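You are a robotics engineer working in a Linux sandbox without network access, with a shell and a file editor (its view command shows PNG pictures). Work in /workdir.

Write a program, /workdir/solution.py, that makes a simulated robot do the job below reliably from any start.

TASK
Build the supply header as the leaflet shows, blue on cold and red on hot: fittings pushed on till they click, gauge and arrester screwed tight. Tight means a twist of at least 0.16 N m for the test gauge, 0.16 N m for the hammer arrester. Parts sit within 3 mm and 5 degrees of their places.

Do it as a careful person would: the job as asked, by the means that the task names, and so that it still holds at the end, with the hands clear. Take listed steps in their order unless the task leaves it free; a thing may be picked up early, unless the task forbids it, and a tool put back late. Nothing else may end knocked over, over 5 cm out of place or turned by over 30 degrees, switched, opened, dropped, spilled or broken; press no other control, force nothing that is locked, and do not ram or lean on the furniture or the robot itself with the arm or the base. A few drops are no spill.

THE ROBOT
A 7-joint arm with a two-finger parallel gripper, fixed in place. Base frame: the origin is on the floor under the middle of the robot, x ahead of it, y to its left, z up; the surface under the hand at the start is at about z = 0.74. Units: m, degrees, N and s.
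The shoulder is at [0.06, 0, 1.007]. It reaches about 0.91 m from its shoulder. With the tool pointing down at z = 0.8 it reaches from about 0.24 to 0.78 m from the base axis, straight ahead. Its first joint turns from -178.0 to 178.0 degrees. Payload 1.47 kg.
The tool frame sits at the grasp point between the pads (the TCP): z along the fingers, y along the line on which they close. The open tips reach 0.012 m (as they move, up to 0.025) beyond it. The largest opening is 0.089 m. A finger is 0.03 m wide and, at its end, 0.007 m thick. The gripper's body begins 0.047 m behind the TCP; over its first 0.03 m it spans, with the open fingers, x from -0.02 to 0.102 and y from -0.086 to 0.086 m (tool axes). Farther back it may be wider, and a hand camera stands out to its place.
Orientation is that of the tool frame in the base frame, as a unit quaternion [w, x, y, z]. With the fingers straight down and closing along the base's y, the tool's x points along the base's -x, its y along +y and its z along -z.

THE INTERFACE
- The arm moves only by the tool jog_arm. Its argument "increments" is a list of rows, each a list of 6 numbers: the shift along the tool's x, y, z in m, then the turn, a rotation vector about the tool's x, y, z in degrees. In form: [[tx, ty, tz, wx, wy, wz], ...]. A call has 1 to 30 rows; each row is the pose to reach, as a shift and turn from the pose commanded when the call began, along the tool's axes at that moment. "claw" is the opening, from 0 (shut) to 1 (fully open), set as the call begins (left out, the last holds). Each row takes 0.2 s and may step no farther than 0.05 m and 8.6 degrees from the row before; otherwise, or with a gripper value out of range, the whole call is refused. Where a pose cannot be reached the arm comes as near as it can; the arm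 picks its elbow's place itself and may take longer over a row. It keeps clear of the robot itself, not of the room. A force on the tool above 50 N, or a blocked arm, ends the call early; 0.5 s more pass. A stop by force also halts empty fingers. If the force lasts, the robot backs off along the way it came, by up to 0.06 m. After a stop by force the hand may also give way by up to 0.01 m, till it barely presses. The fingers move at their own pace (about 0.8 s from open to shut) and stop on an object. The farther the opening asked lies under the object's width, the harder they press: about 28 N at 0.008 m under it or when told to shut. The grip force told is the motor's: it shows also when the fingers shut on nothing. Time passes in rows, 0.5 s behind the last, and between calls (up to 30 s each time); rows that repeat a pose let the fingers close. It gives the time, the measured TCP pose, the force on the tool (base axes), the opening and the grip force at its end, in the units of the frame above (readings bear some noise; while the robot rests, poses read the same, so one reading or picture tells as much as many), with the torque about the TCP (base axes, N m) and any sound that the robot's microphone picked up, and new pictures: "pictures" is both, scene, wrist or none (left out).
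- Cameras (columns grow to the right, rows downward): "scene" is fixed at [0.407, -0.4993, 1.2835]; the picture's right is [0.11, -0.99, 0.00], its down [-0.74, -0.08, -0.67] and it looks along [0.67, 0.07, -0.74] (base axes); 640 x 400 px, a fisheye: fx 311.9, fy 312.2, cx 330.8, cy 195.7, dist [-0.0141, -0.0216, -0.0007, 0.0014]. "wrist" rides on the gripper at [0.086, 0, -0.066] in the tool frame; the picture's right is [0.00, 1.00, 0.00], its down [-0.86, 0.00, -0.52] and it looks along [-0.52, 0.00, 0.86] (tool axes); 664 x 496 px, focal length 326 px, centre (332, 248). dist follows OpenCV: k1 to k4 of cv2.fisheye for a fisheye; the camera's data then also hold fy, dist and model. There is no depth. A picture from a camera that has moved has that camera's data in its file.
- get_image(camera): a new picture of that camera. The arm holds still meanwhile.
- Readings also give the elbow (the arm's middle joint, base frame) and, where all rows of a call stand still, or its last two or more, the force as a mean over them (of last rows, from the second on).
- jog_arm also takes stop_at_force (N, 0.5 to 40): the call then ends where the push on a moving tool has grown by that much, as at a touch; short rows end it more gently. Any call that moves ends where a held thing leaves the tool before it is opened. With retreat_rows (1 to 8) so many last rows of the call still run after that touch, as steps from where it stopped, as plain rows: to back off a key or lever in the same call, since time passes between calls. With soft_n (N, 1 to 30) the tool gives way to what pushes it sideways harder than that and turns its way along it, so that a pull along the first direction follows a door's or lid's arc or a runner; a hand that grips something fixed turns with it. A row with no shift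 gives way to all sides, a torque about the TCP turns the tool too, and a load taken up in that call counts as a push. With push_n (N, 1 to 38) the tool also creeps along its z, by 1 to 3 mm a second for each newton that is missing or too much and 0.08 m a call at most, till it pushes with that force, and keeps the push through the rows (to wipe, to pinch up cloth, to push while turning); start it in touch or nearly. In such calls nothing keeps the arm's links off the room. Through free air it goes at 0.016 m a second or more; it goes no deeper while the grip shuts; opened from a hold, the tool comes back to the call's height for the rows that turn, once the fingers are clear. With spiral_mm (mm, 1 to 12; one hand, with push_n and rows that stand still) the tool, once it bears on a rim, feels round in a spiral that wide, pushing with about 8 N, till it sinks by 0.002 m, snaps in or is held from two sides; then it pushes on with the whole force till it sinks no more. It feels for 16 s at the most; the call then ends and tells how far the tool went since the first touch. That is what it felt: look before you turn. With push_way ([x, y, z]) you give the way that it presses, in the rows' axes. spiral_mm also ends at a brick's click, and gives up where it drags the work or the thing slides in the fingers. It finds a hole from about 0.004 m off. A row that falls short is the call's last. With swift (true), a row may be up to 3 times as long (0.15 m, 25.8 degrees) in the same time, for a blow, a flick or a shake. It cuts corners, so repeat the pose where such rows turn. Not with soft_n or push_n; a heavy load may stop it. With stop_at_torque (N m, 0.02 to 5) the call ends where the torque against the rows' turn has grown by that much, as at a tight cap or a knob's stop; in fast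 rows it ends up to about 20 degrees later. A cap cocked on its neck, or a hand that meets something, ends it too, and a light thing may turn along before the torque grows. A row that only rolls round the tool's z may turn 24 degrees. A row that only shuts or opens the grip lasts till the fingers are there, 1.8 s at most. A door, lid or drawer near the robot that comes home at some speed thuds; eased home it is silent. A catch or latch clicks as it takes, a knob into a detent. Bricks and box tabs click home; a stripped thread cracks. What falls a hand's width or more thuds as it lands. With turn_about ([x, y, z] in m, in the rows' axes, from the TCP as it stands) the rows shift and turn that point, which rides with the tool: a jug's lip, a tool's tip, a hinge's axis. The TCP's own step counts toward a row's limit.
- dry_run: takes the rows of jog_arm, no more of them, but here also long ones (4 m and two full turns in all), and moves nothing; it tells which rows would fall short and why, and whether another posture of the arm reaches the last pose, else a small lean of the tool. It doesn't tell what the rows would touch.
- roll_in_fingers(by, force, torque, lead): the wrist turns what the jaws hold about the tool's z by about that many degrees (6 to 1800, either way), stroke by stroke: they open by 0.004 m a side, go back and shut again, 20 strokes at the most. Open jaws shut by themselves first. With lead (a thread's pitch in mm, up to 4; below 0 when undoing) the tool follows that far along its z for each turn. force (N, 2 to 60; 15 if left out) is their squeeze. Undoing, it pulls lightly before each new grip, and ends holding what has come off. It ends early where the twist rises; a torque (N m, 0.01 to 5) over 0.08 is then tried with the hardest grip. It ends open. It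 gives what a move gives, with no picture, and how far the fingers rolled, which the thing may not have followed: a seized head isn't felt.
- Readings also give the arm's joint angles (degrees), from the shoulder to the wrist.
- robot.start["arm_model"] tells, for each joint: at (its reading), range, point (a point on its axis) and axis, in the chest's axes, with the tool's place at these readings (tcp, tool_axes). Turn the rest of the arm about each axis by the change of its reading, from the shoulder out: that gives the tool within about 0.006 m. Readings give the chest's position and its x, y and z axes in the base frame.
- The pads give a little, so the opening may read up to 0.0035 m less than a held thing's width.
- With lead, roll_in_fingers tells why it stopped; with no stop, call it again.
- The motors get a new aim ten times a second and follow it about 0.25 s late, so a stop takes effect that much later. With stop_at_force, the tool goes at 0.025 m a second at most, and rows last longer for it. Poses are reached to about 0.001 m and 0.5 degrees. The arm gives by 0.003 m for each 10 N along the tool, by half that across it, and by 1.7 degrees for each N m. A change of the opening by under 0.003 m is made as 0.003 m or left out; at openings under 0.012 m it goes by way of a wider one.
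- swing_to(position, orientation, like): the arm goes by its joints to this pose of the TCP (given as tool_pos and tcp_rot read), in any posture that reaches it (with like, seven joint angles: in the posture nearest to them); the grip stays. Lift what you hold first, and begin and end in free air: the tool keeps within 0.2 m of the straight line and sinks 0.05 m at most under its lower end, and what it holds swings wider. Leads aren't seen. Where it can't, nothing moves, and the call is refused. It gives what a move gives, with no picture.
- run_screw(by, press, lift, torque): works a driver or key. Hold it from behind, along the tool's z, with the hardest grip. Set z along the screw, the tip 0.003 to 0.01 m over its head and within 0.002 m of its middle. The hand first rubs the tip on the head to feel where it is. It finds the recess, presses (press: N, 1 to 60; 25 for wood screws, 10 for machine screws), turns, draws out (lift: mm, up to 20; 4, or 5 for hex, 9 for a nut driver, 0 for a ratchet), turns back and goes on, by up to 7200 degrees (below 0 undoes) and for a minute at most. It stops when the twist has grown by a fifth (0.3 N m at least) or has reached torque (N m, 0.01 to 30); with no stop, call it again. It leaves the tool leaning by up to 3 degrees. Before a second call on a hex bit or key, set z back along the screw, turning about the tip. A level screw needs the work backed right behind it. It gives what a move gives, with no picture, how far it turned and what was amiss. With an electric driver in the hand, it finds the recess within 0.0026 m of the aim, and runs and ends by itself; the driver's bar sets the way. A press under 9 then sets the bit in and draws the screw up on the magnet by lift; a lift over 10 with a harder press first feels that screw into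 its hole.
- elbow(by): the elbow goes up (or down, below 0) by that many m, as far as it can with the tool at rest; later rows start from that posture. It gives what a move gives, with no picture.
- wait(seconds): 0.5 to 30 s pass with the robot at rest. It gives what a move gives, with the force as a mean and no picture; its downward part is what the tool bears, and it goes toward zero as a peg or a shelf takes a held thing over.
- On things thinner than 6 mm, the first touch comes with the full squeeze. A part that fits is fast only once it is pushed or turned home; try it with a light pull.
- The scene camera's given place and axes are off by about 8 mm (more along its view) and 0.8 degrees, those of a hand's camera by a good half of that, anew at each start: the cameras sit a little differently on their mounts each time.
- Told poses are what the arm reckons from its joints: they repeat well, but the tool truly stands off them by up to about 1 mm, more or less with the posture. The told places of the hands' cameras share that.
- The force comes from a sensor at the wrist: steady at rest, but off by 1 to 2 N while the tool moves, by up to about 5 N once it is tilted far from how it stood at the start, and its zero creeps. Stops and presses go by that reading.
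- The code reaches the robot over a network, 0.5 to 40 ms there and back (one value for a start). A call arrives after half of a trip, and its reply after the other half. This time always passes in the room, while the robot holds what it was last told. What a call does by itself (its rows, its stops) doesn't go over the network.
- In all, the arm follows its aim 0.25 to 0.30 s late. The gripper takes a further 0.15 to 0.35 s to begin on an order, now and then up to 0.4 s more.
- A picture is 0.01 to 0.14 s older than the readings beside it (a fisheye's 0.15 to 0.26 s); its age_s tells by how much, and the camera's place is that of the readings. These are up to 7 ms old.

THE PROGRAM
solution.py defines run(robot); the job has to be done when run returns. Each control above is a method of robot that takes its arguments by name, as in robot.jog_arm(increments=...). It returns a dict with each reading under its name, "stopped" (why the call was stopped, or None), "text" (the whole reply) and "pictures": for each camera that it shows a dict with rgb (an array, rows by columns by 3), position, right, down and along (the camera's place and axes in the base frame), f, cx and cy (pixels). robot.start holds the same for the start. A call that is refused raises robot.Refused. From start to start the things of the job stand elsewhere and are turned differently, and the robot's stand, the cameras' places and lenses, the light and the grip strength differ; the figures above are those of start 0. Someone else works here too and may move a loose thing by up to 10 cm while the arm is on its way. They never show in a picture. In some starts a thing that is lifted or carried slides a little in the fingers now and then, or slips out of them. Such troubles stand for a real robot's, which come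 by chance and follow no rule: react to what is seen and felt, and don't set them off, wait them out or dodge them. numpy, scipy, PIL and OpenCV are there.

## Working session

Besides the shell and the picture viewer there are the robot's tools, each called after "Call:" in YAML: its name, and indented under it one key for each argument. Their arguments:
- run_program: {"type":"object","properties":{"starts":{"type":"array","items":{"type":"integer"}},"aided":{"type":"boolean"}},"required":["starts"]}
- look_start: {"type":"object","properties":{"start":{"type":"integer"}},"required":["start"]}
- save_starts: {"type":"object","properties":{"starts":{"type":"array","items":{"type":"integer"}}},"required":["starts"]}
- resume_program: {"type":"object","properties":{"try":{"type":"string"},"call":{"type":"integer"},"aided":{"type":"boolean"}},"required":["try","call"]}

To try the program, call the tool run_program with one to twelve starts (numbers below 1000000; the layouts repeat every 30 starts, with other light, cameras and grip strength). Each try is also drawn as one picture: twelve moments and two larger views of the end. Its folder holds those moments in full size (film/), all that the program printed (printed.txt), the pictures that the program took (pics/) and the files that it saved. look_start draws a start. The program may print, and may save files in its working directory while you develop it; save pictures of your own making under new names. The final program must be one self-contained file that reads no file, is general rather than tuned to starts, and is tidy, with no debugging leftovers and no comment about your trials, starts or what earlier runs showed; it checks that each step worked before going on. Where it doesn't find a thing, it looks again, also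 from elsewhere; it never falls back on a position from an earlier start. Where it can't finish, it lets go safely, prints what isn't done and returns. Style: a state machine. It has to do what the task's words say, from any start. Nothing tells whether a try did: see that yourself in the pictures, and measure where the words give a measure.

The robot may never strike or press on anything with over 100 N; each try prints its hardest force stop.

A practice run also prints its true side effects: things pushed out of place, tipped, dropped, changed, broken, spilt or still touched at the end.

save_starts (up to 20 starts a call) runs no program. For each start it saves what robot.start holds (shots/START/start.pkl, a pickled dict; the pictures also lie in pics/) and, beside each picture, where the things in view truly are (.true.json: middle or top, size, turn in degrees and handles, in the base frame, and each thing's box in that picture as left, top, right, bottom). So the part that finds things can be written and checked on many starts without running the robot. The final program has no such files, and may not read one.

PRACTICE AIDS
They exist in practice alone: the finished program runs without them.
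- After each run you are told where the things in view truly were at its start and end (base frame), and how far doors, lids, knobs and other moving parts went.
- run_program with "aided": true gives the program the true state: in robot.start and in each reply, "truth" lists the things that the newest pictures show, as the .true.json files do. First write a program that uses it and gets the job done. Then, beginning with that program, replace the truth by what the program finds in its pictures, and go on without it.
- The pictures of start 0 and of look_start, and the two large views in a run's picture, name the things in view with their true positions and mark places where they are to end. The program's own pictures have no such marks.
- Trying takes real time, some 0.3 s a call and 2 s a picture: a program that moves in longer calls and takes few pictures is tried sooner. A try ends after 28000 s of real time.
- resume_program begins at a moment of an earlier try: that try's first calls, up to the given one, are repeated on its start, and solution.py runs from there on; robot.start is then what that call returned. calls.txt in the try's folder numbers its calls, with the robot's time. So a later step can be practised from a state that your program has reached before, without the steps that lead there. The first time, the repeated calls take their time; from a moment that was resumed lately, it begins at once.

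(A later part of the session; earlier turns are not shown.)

Call:
run_program:
  starts: [10,11,12,13,14,15,16,17,18,19]
  aided: true

```text
start 10: the program ran to its end; ended at 61 s after 55 calls; force stops 0; side effects: none; picture: runs/013_start10/film.png
truly, at the start (base frame, m): blue shut-off valve middle [0.693, 0.29, 0.751], turned 92.0 degrees; blue pipe tail middle [0.7, 0.44, 0.785], turned -90.0 degrees; brass end cap middle [0.465, 0.232, 0.754], turned 69.0 degrees; blue shut-off valve middle [0.567, 0.313, 0.751], turned -11.0 degrees; blue pipe tail middle [0.7, 0.39, 0.785], turned -90.0 degrees; brass end cap middle [0.741, 0.214, 0.754], turned -56.0 degrees; brass end cap middle [0.773, 0.343, 0.754], turned -66.0 degrees; test gauge middle [0.741, 0.142, 0.764], turned -20.0 degrees; red shut-off valve middle [0.457, 0.117, 0.751], turned -138.0 degrees; red pipe tail middle [0.7, -0.26, 0.785], turned -90.0 degrees; brass end cap middle [0.48, -0.167, 0.754], turned -151.0 degrees; red shut-off valve middle [0.521, -0.091, 0.771], turned 133.0 degrees; red pipe tail middle [0.7, -0.21, 0.785], turned -90.0 degrees; brass end cap middle [0.882, -0.209, 0.754], turned -129.0 degrees; brass end cap middle [0.56, -0.195, 0.754], turned -73.0 degrees; hammer arrester middle [0.735, -0.091, 0.754], turned 123.0 degrees
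truly, at the end (base frame, m): blue shut-off valve middle [0.693, 0.29, 0.751], turned 92.0 degrees; blue pipe tail middle [0.7, 0.44, 0.785], turned -90.0 degrees; brass end cap middle [0.465, 0.232, 0.754], turned 69.0 degrees; blue shut-off valve middle [0.567, 0.313, 0.751], turned -11.0 degrees; blue pipe tail middle [0.7, 0.39, 0.785], turned -90.0 degrees; brass end cap middle [0.741, 0.214, 0.754], turned -56.0 degrees; brass end cap middle [0.773, 0.343, 0.754], turned -66.0 degrees; test gauge middle [0.741, 0.142, 0.764], turned -20.0 degrees; red shut-off valve middle [0.457, 0.117, 0.751], turned -138.0 degrees; brass end cap middle [0.48, -0.167, 0.754], turned -151.0 degrees; red shut-off valve middle [0.521, -0.091, 0.771], turned 133.0 degrees; brass end cap middle [0.882, -0.209, 0.754], turned -129.0 degrees; brass end cap middle [0.56, -0.195, 0.754], turned -73.0 degrees; hammer arrester middle [0.735, -0.091, 0.754], turned 123.0 degrees; leaflet middle [0.92, 0.132, 0.873], turned -87.0 degrees

start 11: the program ran to its end; ended at 63 s after 54 calls; force stops 0; side effects: none; picture: runs/013_start11/film.png
truly, at the start (base frame, m): blue shut-off valve middle [0.708, 0.027, 0.751], turned -157.0 degrees; blue pipe tail middle [0.806, -0.184, 0.785], turned -135.0 degrees; brass end cap middle [0.399, -0.262, 0.754], turned 136.0 degrees; blue shut-off valve middle [0.578, -0.034, 0.751], turned 163.0 degrees; blue pipe tail middle [0.771, -0.219, 0.785], turned -135.0 degrees; brass end cap middle [0.852, -0.322, 0.754], turned 108.0 degrees; brass end cap middle [0.863, -0.157, 0.754], turned 112.0 degrees; test gauge middle [0.492, -0.209, 0.764], turned -162.0 degrees; red shut-off valve middle [0.21, -0.54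, 0.751], turned 104.0 degrees; red pipe tail middle [0.311, -0.679, 0.785], turned -135.0 degrees; brass end cap middle [0.252, -0.748, 0.754], turned -89.0 degrees; red shut-off valve middle [0.522, -0.481, 0.771], turned -61.0 degrees; red pipe tail middle [0.347, -0.643, 0.785], turned -135.0 degrees; brass end cap middle [0.335, -0.479, 0.754], turned -146.0 degrees; brass end cap middle [0.319, -0.541, 0.754], turned -6.0 degrees; hammer arrester middle [0.331, -0.294, 0.754], turned -178.0 degrees
truly, at the end (base frame, m): brass end cap middle [0.399, -0.262, 0.754], turned 136.0 degrees; blue pipe tail middle [0.771, -0.219, 0.785], turned -135.0 degrees; brass end cap middle [0.852, -0.322, 0.754], turned 108.0 degrees; test gauge middle [0.492, -0.209, 0.764], turned -162.0 degrees; red shut-off valve middle [0.21, -0.54, 0.751], turned 104.0 degrees; red pipe tail middle [0.311, -0.679, 0.785], turned -135.0 degrees; brass end cap middle [0.252, -0.748, 0.754], turned -89.0 degrees; red shut-off valve middle [0.522, -0.481, 0.771], turned -61.0 degrees; red pipe tail middle [0.347, -0.643, 0.785], turned -135.0 degrees; brass end cap middle [0.335, -0.479, 0.754], turned -146.0 degrees; brass end cap middle [0.319, -0.541, 0.754], turned -6.0 degrees; hammer arrester middle [0.331, -0.294, 0.754], turned -178.0 degrees; leaflet middle [0.638, -0.635, 0.873], turned -128.0 degrees

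start 12: the program ran to its end; ended at 62 s after 56 calls; force stops 0; side effects: none; picture: runs/013_start12/film.png
truly, at the start (base frame, m): blue shut-off valve middle [0.435, 0.183, 0.751], turned 121.0 degrees; blue pipe tail middle [0.7, 0.54, 0.785], turned -90.0 degrees; brass end cap middle [0.567, 0.681, 0.754], turned -152.0 degrees; blue shut-off valve middle [0.376, 0.397, 0.751], turned 128.0 degrees; blue pipe tail middle [0.7, 0.49, 0.785], turned -90.0 degrees; brass end cap middle [0.625, 0.506, 0.754], turned 2.0 degrees; brass end cap middle [0.766, 0.373, 0.754], turned 174.0 degrees; test gauge middle [0.457, 0.528, 0.764], turned -6.0 degrees; red shut-off valve middle [0.522, -0.197, 0.751], turned 146.0 degrees; red pipe tail middle [0.7, -0.16, 0.785], turned -90.0 degrees; brass end cap middle [0.711, 0.283, 0.754], turned 68.0 degrees; red shut-off valve middle [0.82, -0.078, 0.751], turned -54.0 degrees; red pipe tail middle [0.7, -0.11, 0.785], turned -90.0 degrees; brass end cap middle [0.586, -0.011, 0.754], turned 65.0 degrees; brass end cap middle [0.767, 0.035, 0.754], turned -77.0 degrees; hammer arrester middle [0.432, -0.051, 0.754], turned -130.0 degrees
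truly, at the end (base frame, m): blue shut-off valve middle [0.435, 0.183, 0.751], turned 121.0 degrees; blue pipe tail middle [0.7, 0.54, 0.785], turned -90.0 degrees; brass end cap middle [0.567, 0.681, 0.754], turned -152.0 degrees; blue shut-off valve middle [0.376, 0.397, 0.751], turned 128.0 degrees; blue pipe tail middle [0.7, 0.49, 0.785], turned -90.0 degrees; brass end cap middle [0.625, 0.506, 0.754], turned 2.0 degrees; brass end cap middle [0.766, 0.373, 0.754], turned 174.0 degrees; test gauge middle [0.457, 0.528, 0.764], turned -6.0 degrees; red shut-off valve middle [0.522, -0.197, 0.751], turned 146.0 degrees; red pipe tail middle [0.7, -0.16, 0.785], turned -90.0 degrees; brass end cap middle [0.711, 0.283, 0.754], turned 68.0 degrees; red shut-off valve middle [0.82, -0.078, 0.751], turned -54.0 degrees; red pipe tail middle [0.7, -0.11, 0.785], turned -90.0 degrees; brass end cap middle [0.586, -0.011, 0.754], turned 65.0 degrees; brass end cap middle [0.767, 0.035, 0.754], turned -77.0 degrees; hammer arrester middle [0.432, -0.051, 0.754], turned -130.0 degrees

start 13: the program ran to its end; ended at 62 s after 55 calls; force stops 0; side effects: none; picture: runs/013_start13/film.png
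truly, at the start (base frame, m): blue shut-off valve middle [0.485, 0.277, 0.751], turned 157.0 degrees; blue pipe tail middle [0.7, 0.54, 0.785], turned -90.0 degrees; brass end cap middle [0.747, 0.13, 0.754], turned 39.0 degrees; blue shut-off valve middle [0.776, 0.379, 0.751], turned -71.0 degrees; blue pipe tail middle [0.7, 0.49, 0.785], turned -90.0 degrees; brass end cap middle [0.777, 0.057, 0.754], turned -3.0 degrees; brass end cap middle [0.414, 0.325, 0.754], turned -14.0 degrees; test gauge middle [0.358, 0.391, 0.764], turned 82.0 degrees; red shut-off valve middle [0.572, -0.18, 0.751], turned -68.0 degrees; red pipe tail middle [0.7, -0.16, 0.785], turned -90.0 degrees; brass end cap middle [0.469, 0.178, 0.754], turned 140.0 degrees; red shut-off valve middle [0.815, -0.152, 0.751], turned -17.0 degrees; red pipe tail middle [0.7, -0.11, 0.785], turned -90.0 degrees; brass end cap middle [0.38, -0.163, 0.754], turned -47.0 degrees; brass end cap middle [0.71, -0.236, 0.754], turned 149.0 degrees; hammer arrester middle [0.665, -0.023, 0.754], turned -65.0 degrees
truly, at the end (base frame, m): blue shut-off valve middle [0.485, 0.277, 0.751], turned 157.0 degrees; blue pipe tail middle [0.7, 0.54, 0.785], turned -90.0 degrees; brass end cap middle [0.747, 0.13, 0.754], turned 39.0 degrees; blue shut-off valve middle [0.776, 0.379, 0.751], turned -71.0 degrees; blue pipe tail middle [0.7, 0.49, 0.785], turned -90.0 degrees; brass end cap middle [0.777, 0.057, 0.754], turned -3.0 degrees; brass end cap middle [0.414, 0.325, 0.754], turned -14.0 degrees; test gauge middle [0.358, 0.391, 0.764], turned 82.0 degrees; red shut-off valve middle [0.572, -0.18, 0.751], turned -68.0 degrees; red pipe tail middle [0.7, -0.16, 0.785], turned -90.0 degrees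; brass end cap middle [0.469, 0.178, 0.754], turned 140.0 degrees; red shut-off valve middle [0.815, -0.152, 0.751], turned -17.0 degrees; red pipe tail middle [0.7, -0.11, 0.785], turned -90.0 degrees; brass end cap middle [0.38, -0.163, 0.754], turned -47.0 degrees; brass end cap middle [0.71, -0.236, 0.754], turned 149.0 degrees; hammer arrester middle [0.665, -0.023, 0.754], turned -65.0 degrees

start 14: the program ran to its end; ended at 63 s after 49 calls; force stops 0; side effects: none; picture: runs/013_start14/film.png
truly, at the start (base frame, m): blue shut-off valve middle [0.561, 0.222, 0.751], turned 128.0 degrees; blue pipe tail middle [0.7, 0.34, 0.785], turned -90.0 degrees; brass end cap middle [0.496, -0.05, 0.754], turned 24.0 degrees; blue shut-off valve middle [0.867, 0.225, 0.751], turned -168.0 degrees; blue pipe tail middle [0.7, 0.29, 0.785], turned -90.0 degrees; brass end cap middle [0.486, 0.021, 0.754], turned 150.0 degrees; brass end cap middle [0.598, 0.401, 0.754], turned 4.0 degrees; test gauge middle [0.511, 0.133, 0.764], turned -161.0 degrees; red shut-off valve middle [0.517, -0.261, 0.751], turned 89.0 degrees; red pipe tail middle [0.7, -0.36, 0.785], turned -90.0 degrees; brass end cap middle [0.433, -0.215, 0.754], turned -133.0 degrees; red shut-off valve middle [0.5, -0.122, 0.751], turned -26.0 degrees; red pipe tail middle [0.7, -0.31, 0.785], turned -90.0 degrees; brass end cap middle [0.529, -0.446, 0.754], turned 78.0 degrees; brass end cap middle [0.69, -0.455, 0.754], turned -161.0 degrees; hammer arrester middle [0.43, -0.345, 0.754], turned -167.0 degrees
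truly, at the end (base frame, m): blue shut-off valve middle [0.561, 0.222, 0.751], turned 128.0 degrees; blue pipe tail middle [0.7, 0.34, 0.785], turned -90.0 degrees; brass end cap middle [0.496, -0.05, 0.754], turned 24.0 degrees; blue shut-off valve middle [0.867, 0.225, 0.751], turned -168.0 degrees; blue pipe tail middle [0.7, 0.29, 0.785], turned -90.0 degrees; brass end cap middle [0.486, 0.021, 0.754], turned 150.0 degrees; brass end cap middle [0.598, 0.401, 0.754], turned 4.0 degrees; test gauge middle [0.511, 0.133, 0.764], turned -161.0 degrees; red shut-off valve middle [0.517, -0.261, 0.751], turned 89.0 degrees; red pipe tail middle [0.7, -0.36, 0.785], turned -90.0 degrees; brass end cap middle [0.433, -0.215, 0.754], turned -133.0 degrees; red shut-off valve middle [0.5, -0.122, 0.751], turned -26.0 degrees; red pipe tail middle [0.7, -0.31, 0.785], turned -90.0 degrees; brass end cap middle [0.529, -0.446, 0.754], turned 78.0 degrees; brass end cap middle [0.69, -0.455, 0.754], turned -161.0 degrees; hammer arrester middle [0.43, -0.345, 0.754], turned -167.0 degrees

start 15: the program ran to its end; ended at 62 s after 53 calls; force stops 0; side effects: none; picture: runs/013_start15/film.png
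truly, at the start (base frame, m): blue shut-off valve middle [0.731, 0.334, 0.751], turned 123.0 degrees; blue pipe tail middle [0.7, 0.49, 0.785], turned -90.0 degrees; brass end cap middle [0.347, 0.379, 0.754], turned 83.0 degrees; blue shut-off valve middle [0.568, 0.584, 0.751], turned 13.0 degrees; blue pipe tail middle [0.7, 0.44, 0.785], turned -90.0 degrees; brass end cap middle [0.477, 0.354, 0.754], turned -89.0 degrees; brass end cap middle [0.537, 0.425, 0.754], turned -78.0 degrees; test gauge middle [0.736, 0.18, 0.764], turned 62.0 degrees; red shut-off valve middle [0.361, -0.085, 0.751], turned 21.0 degrees; red pipe tail middle [0.7, -0.21, 0.785], turned -90.0 degrees; brass end cap middle [0.448, 0.048, 0.754], turned -127.0 degrees; red shut-off valve middle [0.55, -0.1, 0.751], turned -28.0 degrees; red pipe tail middle [0.7, -0.16, 0.785], turned -90.0 degrees; brass end cap middle [0.64, -0.342, 0.754], turned 132.0 degrees; brass end cap middle [0.415, -0.011, 0.754], turned -149.0 degrees; hammer arrester middle [0.532, -0.239, 0.754], turned -86.0 degrees
truly, at the end (base frame, m): blue shut-off valve middle [0.731, 0.334, 0.751], turned 123.0 degrees; blue pipe tail middle [0.7, 0.49, 0.785], turned -90.0 degrees; brass end cap middle [0.347, 0.379, 0.754], turned 83.0 degrees; blue pipe tail middle [0.7, 0.44, 0.785], turned -90.0 degrees; brass end cap middle [0.477, 0.354, 0.754], turned -89.0 degrees; brass end cap middle [0.537, 0.425, 0.754], turned -78.0 degrees; test gauge middle [0.736, 0.18, 0.764], turned 62.0 degrees; red shut-off valve middle [0.361, -0.085, 0.751], turned 21.0 degrees; red pipe tail middle [0.7, -0.21, 0.785], turned -90.0 degrees; brass end cap middle [0.448, 0.048, 0.754], turned -127.0 degrees; red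 shut-off valve middle [0.55, -0.1, 0.751], turned -28.0 degrees; red pipe tail middle [0.7, -0.16, 0.785], turned -90.0 degrees; brass end cap middle [0.64, -0.342, 0.754], turned 132.0 degrees; brass end cap middle [0.415, -0.011, 0.754], turned -149.0 degrees; hammer arrester middle [0.532, -0.239, 0.754], turned -86.0 degrees; leaflet middle [0.934, 0.098, 0.873], turned -84.0 degrees

start 16: the program ran to its end; ended at 62 s after 56 calls; force stops 0; side effects: none; picture: runs/013_start16/film.png
truly, at the start (base frame, m): blue shut-off valve middle [0.744, 0.337, 0.751], turned -44.0 degrees; blue pipe tail middle [0.7, 0.54, 0.785], turned -90.0 degrees; brass end cap middle [0.409, 0.28, 0.754], turned -17.0 degrees; blue shut-off valve middle [0.447, 0.621, 0.751], turned 127.0 degrees; blue pipe tail middle [0.7, 0.49, 0.785], turned -90.0 degrees; brass end cap middle [0.449, 0.362, 0.754], turned 116.0 degrees; brass end cap middle [0.614, 0.444, 0.754], turned 165.0 degrees; test gauge middle [0.442, 0.51, 0.764], turned 20.0 degrees; red shut-off valve middle [0.498, -0.019, 0.751], turned -137.0 degrees; red pipe tail middle [0.7, -0.16, 0.785], turned -90.0 degrees; brass end cap middle [0.629, -0.146, 0.754], turned 81.0 degrees; red shut-off valve middle [0.747, 0.221, 0.751], turned 158.0 degrees; red pipe tail middle [0.7, -0.11, 0.785], turned -90.0 degrees; brass end cap middle [0.71, 0.096, 0.754], turned 23.0 degrees; brass end cap middle [0.671, -0.006, 0.754], turned -80.0 degrees; hammer arrester middle [0.444, 0.113, 0.754], turned 18.0 degrees
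truly, at the end (base frame, m): blue shut-off valve middle [0.744, 0.337, 0.751], turned -44.0 degrees; blue pipe tail middle [0.7, 0.54, 0.785], turned -90.0 degrees; brass end cap middle [0.409, 0.28, 0.754], turned -17.0 degrees; blue shut-off valve middle [0.447, 0.621, 0.751], turned 127.0 degrees; blue pipe tail middle [0.7, 0.49, 0.785], turned -90.0 degrees; brass end cap middle [0.449, 0.362, 0.754], turned 116.0 degrees; brass end cap middle [0.614, 0.444, 0.754], turned 165.0 degrees; test gauge middle [0.442, 0.51, 0.764], turned 20.0 degrees; red shut-off valve middle [0.498, -0.019, 0.751], turned -137.0 degrees; red shut-off valve middle [0.747, 0.221, 0.751], turned 158.0 degrees; brass end cap middle [0.71, 0.096, 0.754], turned 23.0 degrees; brass end cap middle [0.671, -0.006, 0.754], turned -80.0 degrees; hammer arrester middle [0.444, 0.113, 0.754], turned 18.0 degrees; leaflet middle [0.926, 0.167, 0.873], turned -84.0 degrees

start 17: the program ran to its end; ended at 61 s after 54 calls; force stops 0; side effects: none; picture: runs/013_start17/film.png
truly, at the start (base frame, m): blue shut-off valve middle [0.365, 0.165, 0.751], turned 67.0 degrees; blue pipe tail middle [0.7, 0.24, 0.785], turned -90.0 degrees; brass end cap middle [0.403, 0.06, 0.754], turned 3.0 degrees; blue shut-off valve middle [0.498, 0.21, 0.751], turned 111.0 degrees; blue pipe tail middle [0.7, 0.19, 0.785], turned -90.0 degrees; brass end cap middle [0.636, 0.275, 0.754], turned -127.0 degrees; brass end cap middle [0.795, 0.188, 0.754], turned 170.0 degrees; test gauge middle [0.641, 0.353, 0.764], turned 125.0 degrees; red shut-off valve middle [0.735, -0.143, 0.751], turned -30.0 degrees; red pipe tail middle [0.7, -0.46, 0.785], turned -90.0 degrees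; brass end cap middle [0.579, -0.395, 0.754], turned 146.0 degrees; red shut-off valve middle [0.357, -0.18, 0.751], turned -58.0 degrees; red pipe tail middle [0.7, -0.41, 0.785], turned -90.0 degrees; brass end cap middle [0.506, -0.316, 0.754], turned -101.0 degrees; hammer arrester middle [0.605, -0.302, 0.754], turned -88.0 degrees
truly, at the end (base frame, m): blue shut-off valve middle [0.365, 0.165, 0.751], turned 67.0 degrees; blue pipe tail middle [0.7, 0.24, 0.785], turned -90.0 degrees; brass end cap middle [0.403, 0.06, 0.754], turned 3.0 degrees; blue shut-off valve middle [0.498, 0.21, 0.751], turned 111.0 degrees; blue pipe tail middle [0.7, 0.19, 0.785], turned -90.0 degrees; brass end cap middle [0.795, 0.188, 0.754], turned 170.0 degrees; red shut-off valve middle [0.735, -0.143, 0.751], turned -30.0 degrees; red pipe tail middle [0.7, -0.46, 0.785], turned -90.0 degrees; brass end cap middle [0.579, -0.395, 0.754], turned 146.0 degrees; red shut-off valve middle [0.357, -0.18, 0.751], turned -58.0 degrees; red pipe tail middle [0.7, -0.41, 0.785], turned -90.0 degrees; brass end cap middle [0.506, -0.316, 0.754], turned -101.0 degrees; hammer arrester middle [0.605, -0.302, 0.754], turned -88.0 degrees; leaflet middle [0.901, -0.065, 0.873], turned -92.0 degrees

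start 18: the program ran to its end; ended at 63 s after 56 calls; force stops 0; side effects: none; picture: runs/013_start18/film.png
truly, at the start (base frame, m): blue shut-off valve middle [0.736, 0.18, 0.751], turned 71.0 degrees; blue pipe tail middle [0.7, 0.34, 0.785], turned -90.0 degrees; brass end cap middle [0.772, -0.085, 0.754], turned -34.0 degrees; blue shut-off valve middle [0.561, 0.266, 0.751], turned -112.0 degrees; blue pipe tail middle [0.7, 0.29, 0.785], turned -90.0 degrees; brass end cap middle [0.642, 0.37, 0.754], turned 140.0 degrees; brass end cap middle [0.529, 0.427, 0.754], turned 114.0 degrees; test gauge middle [0.466, 0.122, 0.764], turned 57.0 degrees; red shut-off valve middle [0.607, -0.314, 0.751], turned -77.0 degrees; red pipe tail middle [0.7, -0.36, 0.785], turned -90.0 degrees; brass end cap middle [0.451, -0.26, 0.754], turned 97.0 degrees; red shut-off valve middle [0.466, 0.007, 0.751], turned -14.0 degrees; red pipe tail middle [0.7, -0.31, 0.785], turned -90.0 degrees; brass end cap middle [0.594, -0.424, 0.754], turned 44.0 degrees; brass end cap middle [0.471, -0.188, 0.754], turned 108.0 degrees; hammer arrester middle [0.75, -0.205, 0.754], turned 40.0 degrees
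truly, at the end (base frame, m): blue shut-off valve middle [0.736, 0.18, 0.751], turned 71.0 degrees; blue pipe tail middle [0.7, 0.34, 0.785], turned -90.0 degrees; brass end cap middle [0.772, -0.085, 0.754], turned -34.0 degrees; blue shut-off valve middle [0.561, 0.266, 0.751], turned -112.0 degrees; blue pipe tail middle [0.7, 0.29, 0.785], turned -90.0 degrees; test gauge middle [0.466, 0.122, 0.764], turned 57.0 degrees; red shut-off valve middle [0.607, -0.314, 0.751], turned -77.0 degrees; red pipe tail middle [0.7, -0.36, 0.785], turned -90.0 degrees; brass end cap middle [0.451, -0.26, 0.754], turned 97.0 degrees; red shut-off valve middle [0.466, 0.007, 0.751], turned -14.0 degrees; red pipe tail middle [0.7, -0.31, 0.785], turned -90.0 degrees; brass end cap middle [0.594, -0.424, 0.754], turned 44.0 degrees; brass end cap middle [0.471, -0.188, 0.754], turned 108.0 degrees; hammer arrester middle [0.75, -0.205, 0.754], turned 40.0 degrees; leaflet middle [0.948, 0.029, 0.873], turned -92.0 degrees

start 19: the program ran to its end; ended at 60 s after 52 calls; force stops 0; side effects: none; picture: runs/013_start19/film.png
truly, at the start (base frame, m): blue shut-off valve middle [0.5, 0.246, 0.751], turned -12.0 degrees; blue pipe tail middle [0.7, 0.54, 0.785], turned -90.0 degrees; brass end cap middle [0.486, 0.576, 0.754], turned 130.0 degrees; blue shut-off valve middle [0.765, 0.312, 0.751], turned 154.0 degrees; blue pipe tail middle [0.7, 0.49, 0.785], turned -90.0 degrees; brass end cap middle [0.525, 0.395, 0.754], turned 86.0 degrees; brass end cap middle [0.508, 0.341, 0.754], turned -170.0 degrees; test gauge middle [0.723, 0.23, 0.764], turned 79.0 degrees; red shut-off valve middle [0.552, -0.033, 0.751], turned -175.0 degrees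; red pipe tail middle [0.7, -0.16, 0.785], turned -90.0 degrees; brass end cap middle [0.502, 0.13, 0.754], turned -36.0 degrees; red shut-off valve middle [0.543, -0.155, 0.751], turned 13.0 degrees; red pipe tail middle [0.7, -0.11, 0.785], turned -90.0 degrees; brass end cap middle [0.606, -0.222, 0.754], turned -156.0 degrees; brass end cap middle [0.439, 0.137, 0.754], turned 31.0 degrees; hammer arrester middle [0.868, -0.107, 0.754], turned 136.0 degrees
truly, at the end (base frame, m): blue shut-off valve middle [0.5, 0.246, 0.751], turned -12.0 degrees; blue pipe tail middle [0.7, 0.54, 0.785], turned -90.0 degrees; blue shut-off valve middle [0.765, 0.312, 0.751], turned 154.0 degrees; blue pipe tail middle [0.7, 0.49, 0.785], turned -90.0 degrees; brass end cap middle [0.525, 0.395, 0.754], turned 86.0 degrees; brass end cap middle [0.508, 0.341, 0.754], turned -170.0 degrees; test gauge middle [0.723, 0.23, 0.764], turned 79.0 degrees; red shut-off valve middle [0.552, -0.033, 0.751], turned -175.0 degrees; red pipe tail middle [0.7, -0.16, 0.785], turned -90.0 degrees; brass end cap middle [0.502, 0.13, 0.754], turned -36.0 degrees; red shut-off valve middle [0.543, -0.155, 0.751], turned 13.0 degrees; red pipe tail middle [0.7, -0.11, 0.785], turned -90.0 degrees; brass end cap middle [0.606, -0.222, 0.754], turned -156.0 degrees; brass end cap middle [0.439, 0.137, 0.754], turned 31.0 degrees; hammer arrester middle [0.868, -0.107, 0.754], turned 136.0 degrees; leaflet middle [0.933, 0.281, 0.873], turned -89.0 degrees
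```

Call:
run_program:
  starts: [20,21,22,23,24,25,26,27,28,29]
  aided: true

```text
start 20: the program ran to its end; ended at 63 s after 56 calls; force stops 0; side effects: none; picture: runs/014_start20/film.png
truly, at the start (base frame, m): blue shut-off valve middle [0.636, 0.411, 0.751], turned -40.0 degrees; blue pipe tail middle [0.7, 0.34, 0.785], turned -90.0 degrees; brass end cap middle [0.515, 0.18, 0.754], turned -53.0 degrees; blue shut-off valve middle [0.472, 0.308, 0.751], turned -114.0 degrees; blue pipe tail middle [0.7, 0.29, 0.785], turned -90.0 degrees; brass end cap middle [0.53, 0.429, 0.754], turned 131.0 degrees; brass end cap middle [0.537, 0.239, 0.754], turned 85.0 degrees; test gauge middle [0.693, 0.183, 0.764], turned -84.0 degrees; red shut-off valve middle [0.762, -0.149, 0.751], turned 108.0 degrees; red pipe tail middle [0.7, -0.36, 0.785], turned -90.0 degrees; brass end cap middle [0.545, -0.223, 0.754], turned -45.0 degrees; red shut-off valve middle [0.524, -0.344, 0.751], turned 19.0 degrees; red pipe tail middle [0.7, -0.31, 0.785], turned -90.0 degrees; brass end cap middle [0.481, -0.018, 0.754], turned -91.0 degrees; brass end cap middle [0.445, -0.105, 0.754], turned 103.0 degrees; hammer arrester middle [0.785, -0.022, 0.754], turned 95.0 degrees
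truly, at the end (base frame, m): blue shut-off valve middle [0.636, 0.411, 0.751], turned -40.0 degrees; blue pipe tail middle [0.7, 0.34, 0.785], turned -90.0 degrees; brass end cap middle [0.515, 0.18, 0.754], turned -53.0 degrees; blue shut-off valve middle [0.472, 0.308, 0.751], turned -114.0 degrees; blue pipe tail middle [0.7, 0.29, 0.785], turned -90.0 degrees; brass end cap middle [0.53, 0.429, 0.754], turned 131.0 degrees; brass end cap middle [0.537, 0.239, 0.754], turned 85.0 degrees; test gauge middle [0.693, 0.183, 0.764], turned -84.0 degrees; red shut-off valve middle [0.762, -0.149, 0.751], turned 108.0 degrees; brass end cap middle [0.545, -0.223, 0.754], turned -45.0 degrees; red shut-off valve middle [0.524, -0.344, 0.751], turned 19.0 degrees; red pipe tail middle [0.7, -0.31, 0.785], turned -90.0 degrees; brass end cap middle [0.481, -0.018, 0.754], turned -91.0 degrees; brass end cap middle [0.445, -0.105, 0.754], turned 103.0 degrees; hammer arrester middle [0.785, -0.022, 0.754], turned 95.0 degrees; leaflet middle [0.931, -0.018, 0.873], turned -91.0 degrees

start 21: the program ran to its end; ended at 64 s after 55 calls; force stops 0; side effects: none; picture: runs/014_start21/film.png
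truly, at the start (base frame, m): blue shut-off valve middle [0.493, 0.082, 0.751], turned 3.0 degrees; blue pipe tail middle [0.7, 0.49, 0.785], turned -90.0 degrees; brass end cap middle [0.45, 0.145, 0.754], turned -6.0 degrees; blue shut-off valve middle [0.724, 0.218, 0.751], turned 134.0 degrees; blue pipe tail middle [0.7, 0.44, 0.785], turned -90.0 degrees; brass end cap middle [0.603, 0.489, 0.754], turned 30.0 degrees; brass end cap middle [0.455, 0.198, 0.754], turned 54.0 degrees; test gauge middle [0.747, 0.36, 0.764], turned -156.0 degrees; red shut-off valve middle [0.557, -0.095, 0.751], turned 174.0 degrees; red pipe tail middle [0.7, -0.21, 0.785], turned -90.0 degrees; brass end cap middle [0.614, -0.11, 0.754], turned 3.0 degrees; red shut-off valve middle [0.504, -0.258, 0.751], turned 55.0 degrees; red pipe tail middle [0.7, -0.16, 0.785], turned -90.0 degrees; brass end cap middle [0.38, -0.111, 0.754], turned 177.0 degrees; brass end cap middle [0.773, -0.251, 0.754], turned -13.0 degrees; hammer arrester middle [0.749, 0.098, 0.754], turned -46.0 degrees
truly, at the end (base frame, m): blue shut-off valve middle [0.493, 0.082, 0.751], turned 3.0 degrees; blue pipe tail middle [0.7, 0.49, 0.785], turned -90.0 degrees; brass end cap middle [0.45, 0.145, 0.754], turned -6.0 degrees; blue shut-off valve middle [0.724, 0.218, 0.751], turned 134.0 degrees; blue pipe tail middle [0.7, 0.44, 0.785], turned -90.0 degrees; brass end cap middle [0.455, 0.198, 0.754], turned 54.0 degrees; test gauge middle [0.747, 0.36, 0.764], turned -156.0 degrees; red shut-off valve middle [0.557, -0.095, 0.751], turned 174.0 degrees; red pipe tail middle [0.7, -0.21, 0.785], turned -90.0 degrees; brass end cap middle [0.614, -0.11, 0.754], turned 3.0 degrees; red shut-off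 valve middle [0.504, -0.258, 0.751], turned 55.0 degrees; red pipe tail middle [0.7, -0.16, 0.785], turned -90.0 degrees; brass end cap middle [0.38, -0.111, 0.754], turned 177.0 degrees; brass end cap middle [0.773, -0.251, 0.754], turned -13.0 degrees; hammer arrester middle [0.749, 0.098, 0.754], turned -46.0 degrees; leaflet middle [0.938, 0.116, 0.873], turned -90.0 degrees

start 22: the program ran to its end; ended at 64 s after 56 calls; force stops 0; side effects: none; picture: runs/014_start22/film.png
truly, at the start (base frame, m): blue shut-off valve middle [0.554, 0.285, 0.751], turned -7.0 degrees; blue pipe tail middle [0.7, 0.34, 0.785], turned -90.0 degrees; brass end cap middle [0.727, 0.062, 0.754], turned 92.0 degrees; blue shut-off valve middle [0.767, 0.382, 0.751], turned -71.0 degrees; blue pipe tail middle [0.7, 0.29, 0.785], turned -90.0 degrees; brass end cap middle [0.612, 0.322, 0.754], turned 121.0 degrees; brass end cap middle [0.497, 0.058, 0.754], turned 23.0 degrees; test gauge middle [0.504, 0.163, 0.764], turned -164.0 degrees; red shut-off valve middle [0.47, 0.0, 0.751], turned 90.0 degrees; red pipe tail middle [0.7, -0.36, 0.785], turned -90.0 degrees; brass end cap middle [0.783, -0.418, 0.754], turned 19.0 degrees; red shut-off valve middle [0.439, -0.128, 0.751], turned 127.0 degrees; red pipe tail middle [0.7, -0.31, 0.785], turned -90.0 degrees; brass end cap middle [0.734, -0.048, 0.754], turned 167.0 degrees; brass end cap middle [0.431, -0.264, 0.754], turned -116.0 degrees; hammer arrester middle [0.691, -0.467, 0.754], turned 27.0 degrees
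truly, at the end (base frame, m): blue shut-off valve middle [0.554, 0.285, 0.751], turned -7.0 degrees; blue pipe tail middle [0.7, 0.34, 0.785], turned -90.0 degrees; brass end cap middle [0.727, 0.062, 0.754], turned 92.0 degrees; blue shut-off valve middle [0.767, 0.382, 0.751], turned -71.0 degrees; blue pipe tail middle [0.7, 0.29, 0.785], turned -90.0 degrees; brass end cap middle [0.612, 0.322, 0.754], turned 121.0 degrees; brass end cap middle [0.497, 0.058, 0.754], turned 23.0 degrees; test gauge middle [0.504, 0.163, 0.764], turned -164.0 degrees; red shut-off valve middle [0.47, 0.0, 0.751], turned 90.0 degrees; red shut-off valve middle [0.439, -0.128, 0.751], turned 127.0 degrees; red pipe tail middle [0.7, -0.31, 0.785], turned -90.0 degrees; brass end cap middle [0.734, -0.048, 0.754], turned 167.0 degrees; brass end cap middle [0.431, -0.264, 0.754], turned -116.0 degrees; leaflet middle [0.899, -0.099, 0.873], turned -93.0 degrees

start 23: the program ran to its end; ended at 64 s after 56 calls; force stops 0; side effects: none; picture: runs/014_start23/film.png
truly, at the start (base frame, m): blue shut-off valve middle [0.625, 0.414, 0.751], turned 90.0 degrees; blue pipe tail middle [0.7, 0.34, 0.785], turned -90.0 degrees; brass end cap middle [0.74, 0.135, 0.754], turned 56.0 degrees; blue shut-off valve middle [0.447, 0.337, 0.751], turned -87.0 degrees; blue pipe tail middle [0.7, 0.29, 0.785], turned -90.0 degrees; brass end cap middle [0.49, 0.056, 0.754], turned -80.0 degrees; brass end cap middle [0.526, 0.345, 0.754], turned 140.0 degrees; test gauge middle [0.478, 0.138, 0.764], turned -79.0 degrees; red shut-off valve middle [0.81, -0.329, 0.751], turned -85.0 degrees; red pipe tail middle [0.7, -0.36, 0.785], turned -90.0 degrees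; brass end cap middle [0.549, -0.289, 0.754], turned -86.0 degrees; red shut-off valve middle [0.56, -0.36, 0.751], turned -149.0 degrees; red pipe tail middle [0.7, -0.31, 0.785], turned -90.0 degrees; brass end cap middle [0.474, -0.237, 0.754], turned -160.0 degrees; brass end cap middle [0.505, -0.153, 0.754], turned 153.0 degrees; hammer arrester middle [0.477, -0.353, 0.754], turned 153.0 degrees
truly, at the end (base frame, m): blue shut-off valve middle [0.625, 0.414, 0.751], turned 90.0 degrees; blue pipe tail middle [0.7, 0.34, 0.785], turned -90.0 degrees; brass end cap middle [0.74, 0.135, 0.754], turned 56.0 degrees; blue shut-off valve middle [0.447, 0.337, 0.751], turned -87.0 degrees; blue pipe tail middle [0.7, 0.29, 0.785], turned -90.0 degrees; brass end cap middle [0.49, 0.056, 0.754], turned -80.0 degrees; brass end cap middle [0.526, 0.345, 0.754], turned 140.0 degrees; test gauge middle [0.478, 0.138, 0.764], turned -79.0 degrees; red shut-off valve middle [0.81, -0.329, 0.751], turned -85.0 degrees; red pipe tail middle [0.7, -0.36, 0.785], turned -90.0 degrees; brass end cap middle [0.549, -0.289, 0.754], turned -86.0 degrees; red shut-off valve middle [0.56, -0.36, 0.751], turned -149.0 degrees; red pipe tail middle [0.7, -0.31, 0.785], turned -90.0 degrees; brass end cap middle [0.474, -0.237, 0.754], turned -160.0 degrees; brass end cap middle [0.505, -0.153, 0.754], turned 153.0 degrees; hammer arrester middle [0.477, -0.353, 0.754], turned 153.0 degrees

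start 24: the program ran to its end; ended at 64 s after 56 calls; force stops 0; side effects: none; picture: runs/014_start24/film.png
truly, at the start (base frame, m): blue shut-off valve middle [0.724, 0.111, 0.751], turned -170.0 degrees; blue pipe tail middle [0.7, 0.49, 0.785], turned -90.0 degrees; brass end cap middle [0.784, 0.429, 0.754], turned 97.0 degrees; blue shut-off valve middle [0.516, 0.228, 0.771], turned 112.0 degrees; blue pipe tail middle [0.7, 0.44, 0.785], turned -90.0 degrees; brass end cap middle [0.538, 0.438, 0.754], turned -124.0 degrees; brass end cap middle [0.711, 0.256, 0.754], turned 84.0 degrees; test gauge middle [0.777, 0.328, 0.764], turned 4.0 degrees; red shut-off valve middle [0.802, -0.176, 0.751], turned -49.0 degrees; red pipe tail middle [0.7, -0.21, 0.785], turned -90.0 degrees; brass end cap middle [0.499, 0.081, 0.754], turned -7.0 degrees; red shut-off valve middle [0.647, -0.33, 0.751], turned -141.0 degrees; red pipe tail middle [0.7, -0.16, 0.785], turned -90.0 degrees; brass end cap middle [0.494, -0.165, 0.754], turned -24.0 degrees; brass end cap middle [0.56, -0.151, 0.754], turned -81.0 degrees; hammer arrester middle [0.459, -0.083, 0.754], turned -56.0 degrees
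truly, at the end (base frame, m): blue shut-off valve middle [0.724, 0.111, 0.751], turned -170.0 degrees; blue pipe tail middle [0.7, 0.49, 0.785], turned -90.0 degrees; brass end cap middle [0.784, 0.429, 0.754], turned 97.0 degrees; blue shut-off valve middle [0.516, 0.228, 0.771], turned 112.0 degrees; blue pipe tail middle [0.7, 0.44, 0.785], turned -90.0 degrees; brass end cap middle [0.538, 0.438, 0.754], turned -124.0 degrees; brass end cap middle [0.711, 0.256, 0.754], turned 84.0 degrees; test gauge middle [0.777, 0.328, 0.764], turned 4.0 degrees; brass end cap middle [0.499, 0.081, 0.754], turned -7.0 degrees; brass end cap middle [0.494, -0.165, 0.754], turned -24.0 degrees; hammer arrester middle [0.459, -0.083, 0.754], turned -56.0 degrees; leaflet middle [0.932, 0.137, 0.873], turned -89.0 degrees

start 25: the program ran to its end; ended at 62 s after 53 calls; force stops 0; side effects: none; picture: runs/014_start25/film.png
truly, at the start (base frame, m): blue shut-off valve middle [0.787, 0.144, 0.751], turned 93.0 degrees; blue pipe tail middle [0.7, 0.34, 0.785], turned -90.0 degrees; brass end cap middle [0.605, 0.276, 0.754], turned 113.0 degrees; blue shut-off valve middle [0.38, 0.19, 0.751], turned 40.0 degrees; blue pipe tail middle [0.7, 0.29, 0.785], turned -90.0 degrees; brass end cap middle [0.626, 0.465, 0.754], turned 133.0 degrees; brass end cap middle [0.605, 0.351, 0.754], turned 160.0 degrees; test gauge middle [0.517, 0.348, 0.764], turned 159.0 degrees; red shut-off valve middle [0.789, -0.169, 0.751], turned 122.0 degrees; red pipe tail middle [0.7, -0.36, 0.785], turned -90.0 degrees; brass end cap middle [0.484, 0.073, 0.754], turned 40.0 degrees; red shut-off valve middle [0.589, -0.425, 0.751], turned -145.0 degrees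; red pipe tail middle [0.7, -0.31, 0.785], turned -90.0 degrees; brass end cap middle [0.479, -0.332, 0.754], turned -47.0 degrees; brass end cap middle [0.795, -0.271, 0.754], turned 121.0 degrees; hammer arrester middle [0.582, -0.26, 0.754], turned -96.0 degrees
truly, at the end (base frame, m): blue shut-off valve middle [0.787, 0.144, 0.751], turned 93.0 degrees; blue pipe tail middle [0.7, 0.34, 0.785], turned -90.0 degrees; brass end cap middle [0.605, 0.276, 0.754], turned 113.0 degrees; blue shut-off valve middle [0.38, 0.19, 0.751], turned 40.0 degrees; blue pipe tail middle [0.7, 0.29, 0.785], turned -90.0 degrees; brass end cap middle [0.626, 0.465, 0.754], turned 133.0 degrees; brass end cap middle [0.605, 0.351, 0.754], turned 160.0 degrees; test gauge middle [0.517, 0.348, 0.764], turned 159.0 degrees; red shut-off valve middle [0.789, -0.169, 0.751], turned 122.0 degrees; red pipe tail middle [0.7, -0.36, 0.785], turned -90.0 degrees; brass end cap middle [0.484, 0.073, 0.754], turned 40.0 degrees; red shut-off valve middle [0.589, -0.425, 0.751], turned -145.0 degrees; red pipe tail middle [0.7, -0.31, 0.785], turned -90.0 degrees; brass end cap middle [0.479, -0.332, 0.754], turned -47.0 degrees; brass end cap middle [0.795, -0.271, 0.754], turned 121.0 degrees; hammer arrester middle [0.582, -0.26, 0.754], turned -96.0 degrees

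start 26: the program ran to its end; ended at 61 s after 55 calls; force stops 0; side effects: none; picture: runs/014_start26/film.png
truly, at the start (base frame, m): blue shut-off valve middle [0.85, 0.329, 0.751], turned -108.0 degrees; blue pipe tail middle [0.7, 0.34, 0.785], turned -90.0 degrees; brass end cap middle [0.773, 0.173, 0.754], turned 108.0 degrees; blue shut-off valve middle [0.472, 0.075, 0.751], turned -135.0 degrees; blue pipe tail middle [0.7, 0.29, 0.785], turned -90.0 degrees; brass end cap middle [0.487, 0.22, 0.754], turned 80.0 degrees; brass end cap middle [0.511, 0.438, 0.754], turned 142.0 degrees; test gauge middle [0.736, 0.088, 0.764], turned 43.0 degrees; red shut-off valve middle [0.598, -0.283, 0.751], turned 71.0 degrees; red pipe tail middle [0.7, -0.36, 0.785], turned -90.0 degrees; brass end cap middle [0.745, -0.154, 0.754], turned 14.0 degrees; red shut-off valve middle [0.504, -0.258, 0.751], turned -143.0 degrees; red pipe tail middle [0.7, -0.31, 0.785], turned -90.0 degrees; brass end cap middle [0.39, -0.252, 0.754], turned -15.0 degrees; brass end cap middle [0.539, -0.432, 0.754], turned 141.0 degrees; hammer arrester middle [0.471, -0.079, 0.754], turned 177.0 degrees
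truly, at the end (base frame, m): blue shut-off valve middle [0.85, 0.329, 0.751], turned -108.0 degrees; blue pipe tail middle [0.7, 0.34, 0.785], turned -90.0 degrees; brass end cap middle [0.773, 0.173, 0.754], turned 108.0 degrees; blue shut-off valve middle [0.472, 0.075, 0.751], turned -135.0 degrees; blue pipe tail middle [0.7, 0.29, 0.785], turned -90.0 degrees; brass end cap middle [0.487, 0.22, 0.754], turned 80.0 degrees; test gauge middle [0.736, 0.088, 0.764], turned 43.0 degrees; red shut-off valve middle [0.598, -0.283, 0.751], turned 71.0 degrees; red pipe tail middle [0.7, -0.36, 0.785], turned -90.0 degrees; brass end cap middle [0.745, -0.154, 0.754], turned 14.0 degrees; red shut-off valve middle [0.504, -0.258, 0.751], turned -143.0 degrees; red pipe tail middle [0.7, -0.31, 0.785], turned -90.0 degrees; brass end cap middle [0.39, -0.252, 0.754], turned -15.0 degrees; brass end cap middle [0.539, -0.432, 0.754], turned 141.0 degrees; hammer arrester middle [0.471, -0.079, 0.754], turned 177.0 degrees; leaflet middle [0.925, -0.085, 0.873], turned -82.0 degrees

start 27: the program ran to its end; ended at 61 s after 53 calls; force stops 0; side effects: none; picture: runs/014_start27/film.png
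truly, at the start (base frame, m): blue shut-off valve middle [0.75, 0.136, 0.751], turned 17.0 degrees; blue pipe tail middle [0.7, 0.34, 0.785], turned -90.0 degrees; brass end cap middle [0.661, 0.182, 0.754], turned 136.0 degrees; blue shut-off valve middle [0.496, 0.293, 0.751], turned -48.0 degrees; blue pipe tail middle [0.7, 0.29, 0.785], turned -90.0 degrees; brass end cap middle [0.484, 0.197, 0.754], turned -108.0 degrees; brass end cap middle [0.438, 0.103, 0.754], turned 42.0 degrees; test gauge middle [0.559, 0.198, 0.764], turned -113.0 degrees; red shut-off valve middle [0.786, -0.346, 0.751], turned -126.0 degrees; red pipe tail middle [0.7, -0.36, 0.785], turned -90.0 degrees; brass end cap middle [0.73, 0.011, 0.754], turned 127.0 degrees; red shut-off valve middle [0.824, -0.22, 0.751], turned 56.0 degrees; red pipe tail middle [0.7, -0.31, 0.785], turned -90.0 degrees; brass end cap middle [0.759, -0.039, 0.754], turned 13.0 degrees; brass end cap middle [0.533, -0.238, 0.754], turned -136.0 degrees; hammer arrester middle [0.576, -0.43, 0.754], turned 41.0 degrees
truly, at the end (base frame, m): blue shut-off valve middle [0.75, 0.136, 0.751], turned 17.0 degrees; blue pipe tail middle [0.7, 0.34, 0.785], turned -90.0 degrees; blue shut-off valve middle [0.496, 0.293, 0.751], turned -48.0 degrees; blue pipe tail middle [0.7, 0.29, 0.785], turned -90.0 degrees; brass end cap middle [0.484, 0.197, 0.754], turned -108.0 degrees; brass end cap middle [0.438, 0.103, 0.754], turned 42.0 degrees; test gauge middle [0.559, 0.198, 0.764], turned -113.0 degrees; red shut-off valve middle [0.786, -0.346, 0.751], turned -126.0 degrees; red pipe tail middle [0.7, -0.36, 0.785], turned -90.0 degrees; brass end cap middle [0.73, 0.011, 0.754], turned 127.0 degrees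; red shut-off valve middle [0.824, -0.22, 0.751], turned 56.0 degrees; red pipe tail middle [0.7, -0.31, 0.785], turned -90.0 degrees; brass end cap middle [0.759, -0.039, 0.754], turned 13.0 degrees; brass end cap middle [0.533, -0.238, 0.754], turned -136.0 degrees; hammer arrester middle [0.576, -0.43, 0.754], turned 41.0 degrees; leaflet middle [0.935, 0.107, 0.873], turned -88.0 degrees

start 28: the program ran to its end; ended at 62 s after 56 calls; force stops 0; side effects: none; picture: runs/014_start28/film.png
truly, at the start (base frame, m): blue shut-off valve middle [0.735, 0.26, 0.751], turned -78.0 degrees; blue pipe tail middle [0.7, 0.54, 0.785], turned -90.0 degrees; brass end cap middle [0.762, 0.464, 0.754], turned 32.0 degrees; blue shut-off valve middle [0.443, 0.47, 0.751], turned 15.0 degrees; blue pipe tail middle [0.7, 0.49, 0.785], turned -90.0 degrees; brass end cap middle [0.738, 0.348, 0.754], turned 81.0 degrees; brass end cap middle [0.44, 0.336, 0.754], turned 176.0 degrees; test gauge middle [0.593, 0.557, 0.764], turned -120.0 degrees; red shut-off valve middle [0.741, 0.059, 0.751], turned -89.0 degrees; red pipe tail middle [0.7, -0.16, 0.785], turned -90.0 degrees; brass end cap middle [0.389, -0.032, 0.754], turned 54.0 degrees; red shut-off valve middle [0.445, 0.02, 0.751], turned 170.0 degrees; red pipe tail middle [0.7, -0.11, 0.785], turned -90.0 degrees; brass end cap middle [0.496, 0.119, 0.754], turned 1.0 degrees; brass end cap middle [0.703, -0.259, 0.754], turned -5.0 degrees; hammer arrester middle [0.765, -0.04, 0.754], turned -10.0 degrees
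truly, at the end (base frame, m): blue shut-off valve middle [0.735, 0.26, 0.751], turned -78.0 degrees; blue pipe tail middle [0.7, 0.54, 0.785], turned -90.0 degrees; brass end cap middle [0.762, 0.464, 0.754], turned 32.0 degrees; blue shut-off valve middle [0.443, 0.47, 0.751], turned 15.0 degrees; blue pipe tail middle [0.7, 0.49, 0.785], turned -90.0 degrees; brass end cap middle [0.738, 0.348, 0.754], turned 81.0 degrees; brass end cap middle [0.44, 0.336, 0.754], turned 176.0 degrees; test gauge middle [0.593, 0.557, 0.764], turned -120.0 degrees; red shut-off valve middle [0.741, 0.059, 0.751], turned -89.0 degrees; red pipe tail middle [0.7, -0.16, 0.785], turned -90.0 degrees; brass end cap middle [0.389, -0.032, 0.754], turned 54.0 degrees; red shut-off valve middle [0.445, 0.02, 0.751], turned 170.0 degrees; red pipe tail middle [0.7, -0.11, 0.785], turned -90.0 degrees; brass end cap middle [0.496, 0.119, 0.754], turned 1.0 degrees; brass end cap middle [0.703, -0.259, 0.754], turned -5.0 degrees; hammer arrester middle [0.765, -0.04, 0.754], turned -10.0 degrees

start 29: the program ran to its end; ended at 61 s after 52 calls; force stops 0; side effects: none; picture: runs/014_start29/film.png
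truly, at the start (base frame, m): blue shut-off valve middle [0.469, 0.296, 0.751], turned 40.0 degrees; blue pipe tail middle [0.7, 0.44, 0.785], turned -90.0 degrees; brass end cap middle [0.711, 0.165, 0.754], turned -167.0 degrees; blue shut-off valve middle [0.485, 0.17, 0.751], turned 148.0 degrees; blue pipe tail middle [0.7, 0.39, 0.785], turned -90.0 degrees; brass end cap middle [0.781, 0.165, 0.754], turned -148.0 degrees; brass end cap middle [0.769, 0.227, 0.754], turned 143.0 degrees; test gauge middle [0.63, 0.319, 0.764], turned 103.0 degrees; red shut-off valve middle [0.493, -0.011, 0.751], turned 14.0 degrees; red pipe tail middle [0.7, -0.26, 0.785], turned -90.0 degrees; brass end cap middle [0.62, -0.149, 0.754], turned -87.0 degrees; red shut-off valve middle [0.76, -0.097, 0.751], turned -160.0 degrees; red pipe tail middle [0.7, -0.21, 0.785], turned -90.0 degrees; brass end cap middle [0.502, -0.197, 0.754], turned -10.0 degrees; brass end cap middle [0.72, -0.009, 0.754], turned -86.0 degrees; hammer arrester middle [0.772, 0.076, 0.754], turned 149.0 degrees
truly, at the end (base frame, m): blue shut-off valve middle [0.469, 0.296, 0.751], turned 40.0 degrees; blue pipe tail middle [0.7, 0.44, 0.785], turned -90.0 degrees; brass end cap middle [0.711, 0.165, 0.754], turned -167.0 degrees; blue shut-off valve middle [0.485, 0.17, 0.751], turned 148.0 degrees; blue pipe tail middle [0.7, 0.39, 0.785], turned -90.0 degrees; brass end cap middle [0.781, 0.165, 0.754], turned -148.0 degrees; brass end cap middle [0.769, 0.227, 0.754], turned 143.0 degrees; test gauge middle [0.63, 0.319, 0.764], turned 103.0 degrees; red shut-off valve middle [0.493, -0.011, 0.751], turned 14.0 degrees; brass end cap middle [0.62, -0.149, 0.754], turned -87.0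 degrees; red shut-off valve middle [0.76, -0.097, 0.751], turned -160.0 degrees; brass end cap middle [0.502, -0.197, 0.754], turned -10.0 degrees; brass end cap middle [0.72, -0.009, 0.754], turned -86.0 degrees; hammer arrester middle [0.772, 0.076, 0.754], turned 149.0 degrees; leaflet middle [0.936, 0.054, 0.873], turned -93.0 degrees
```

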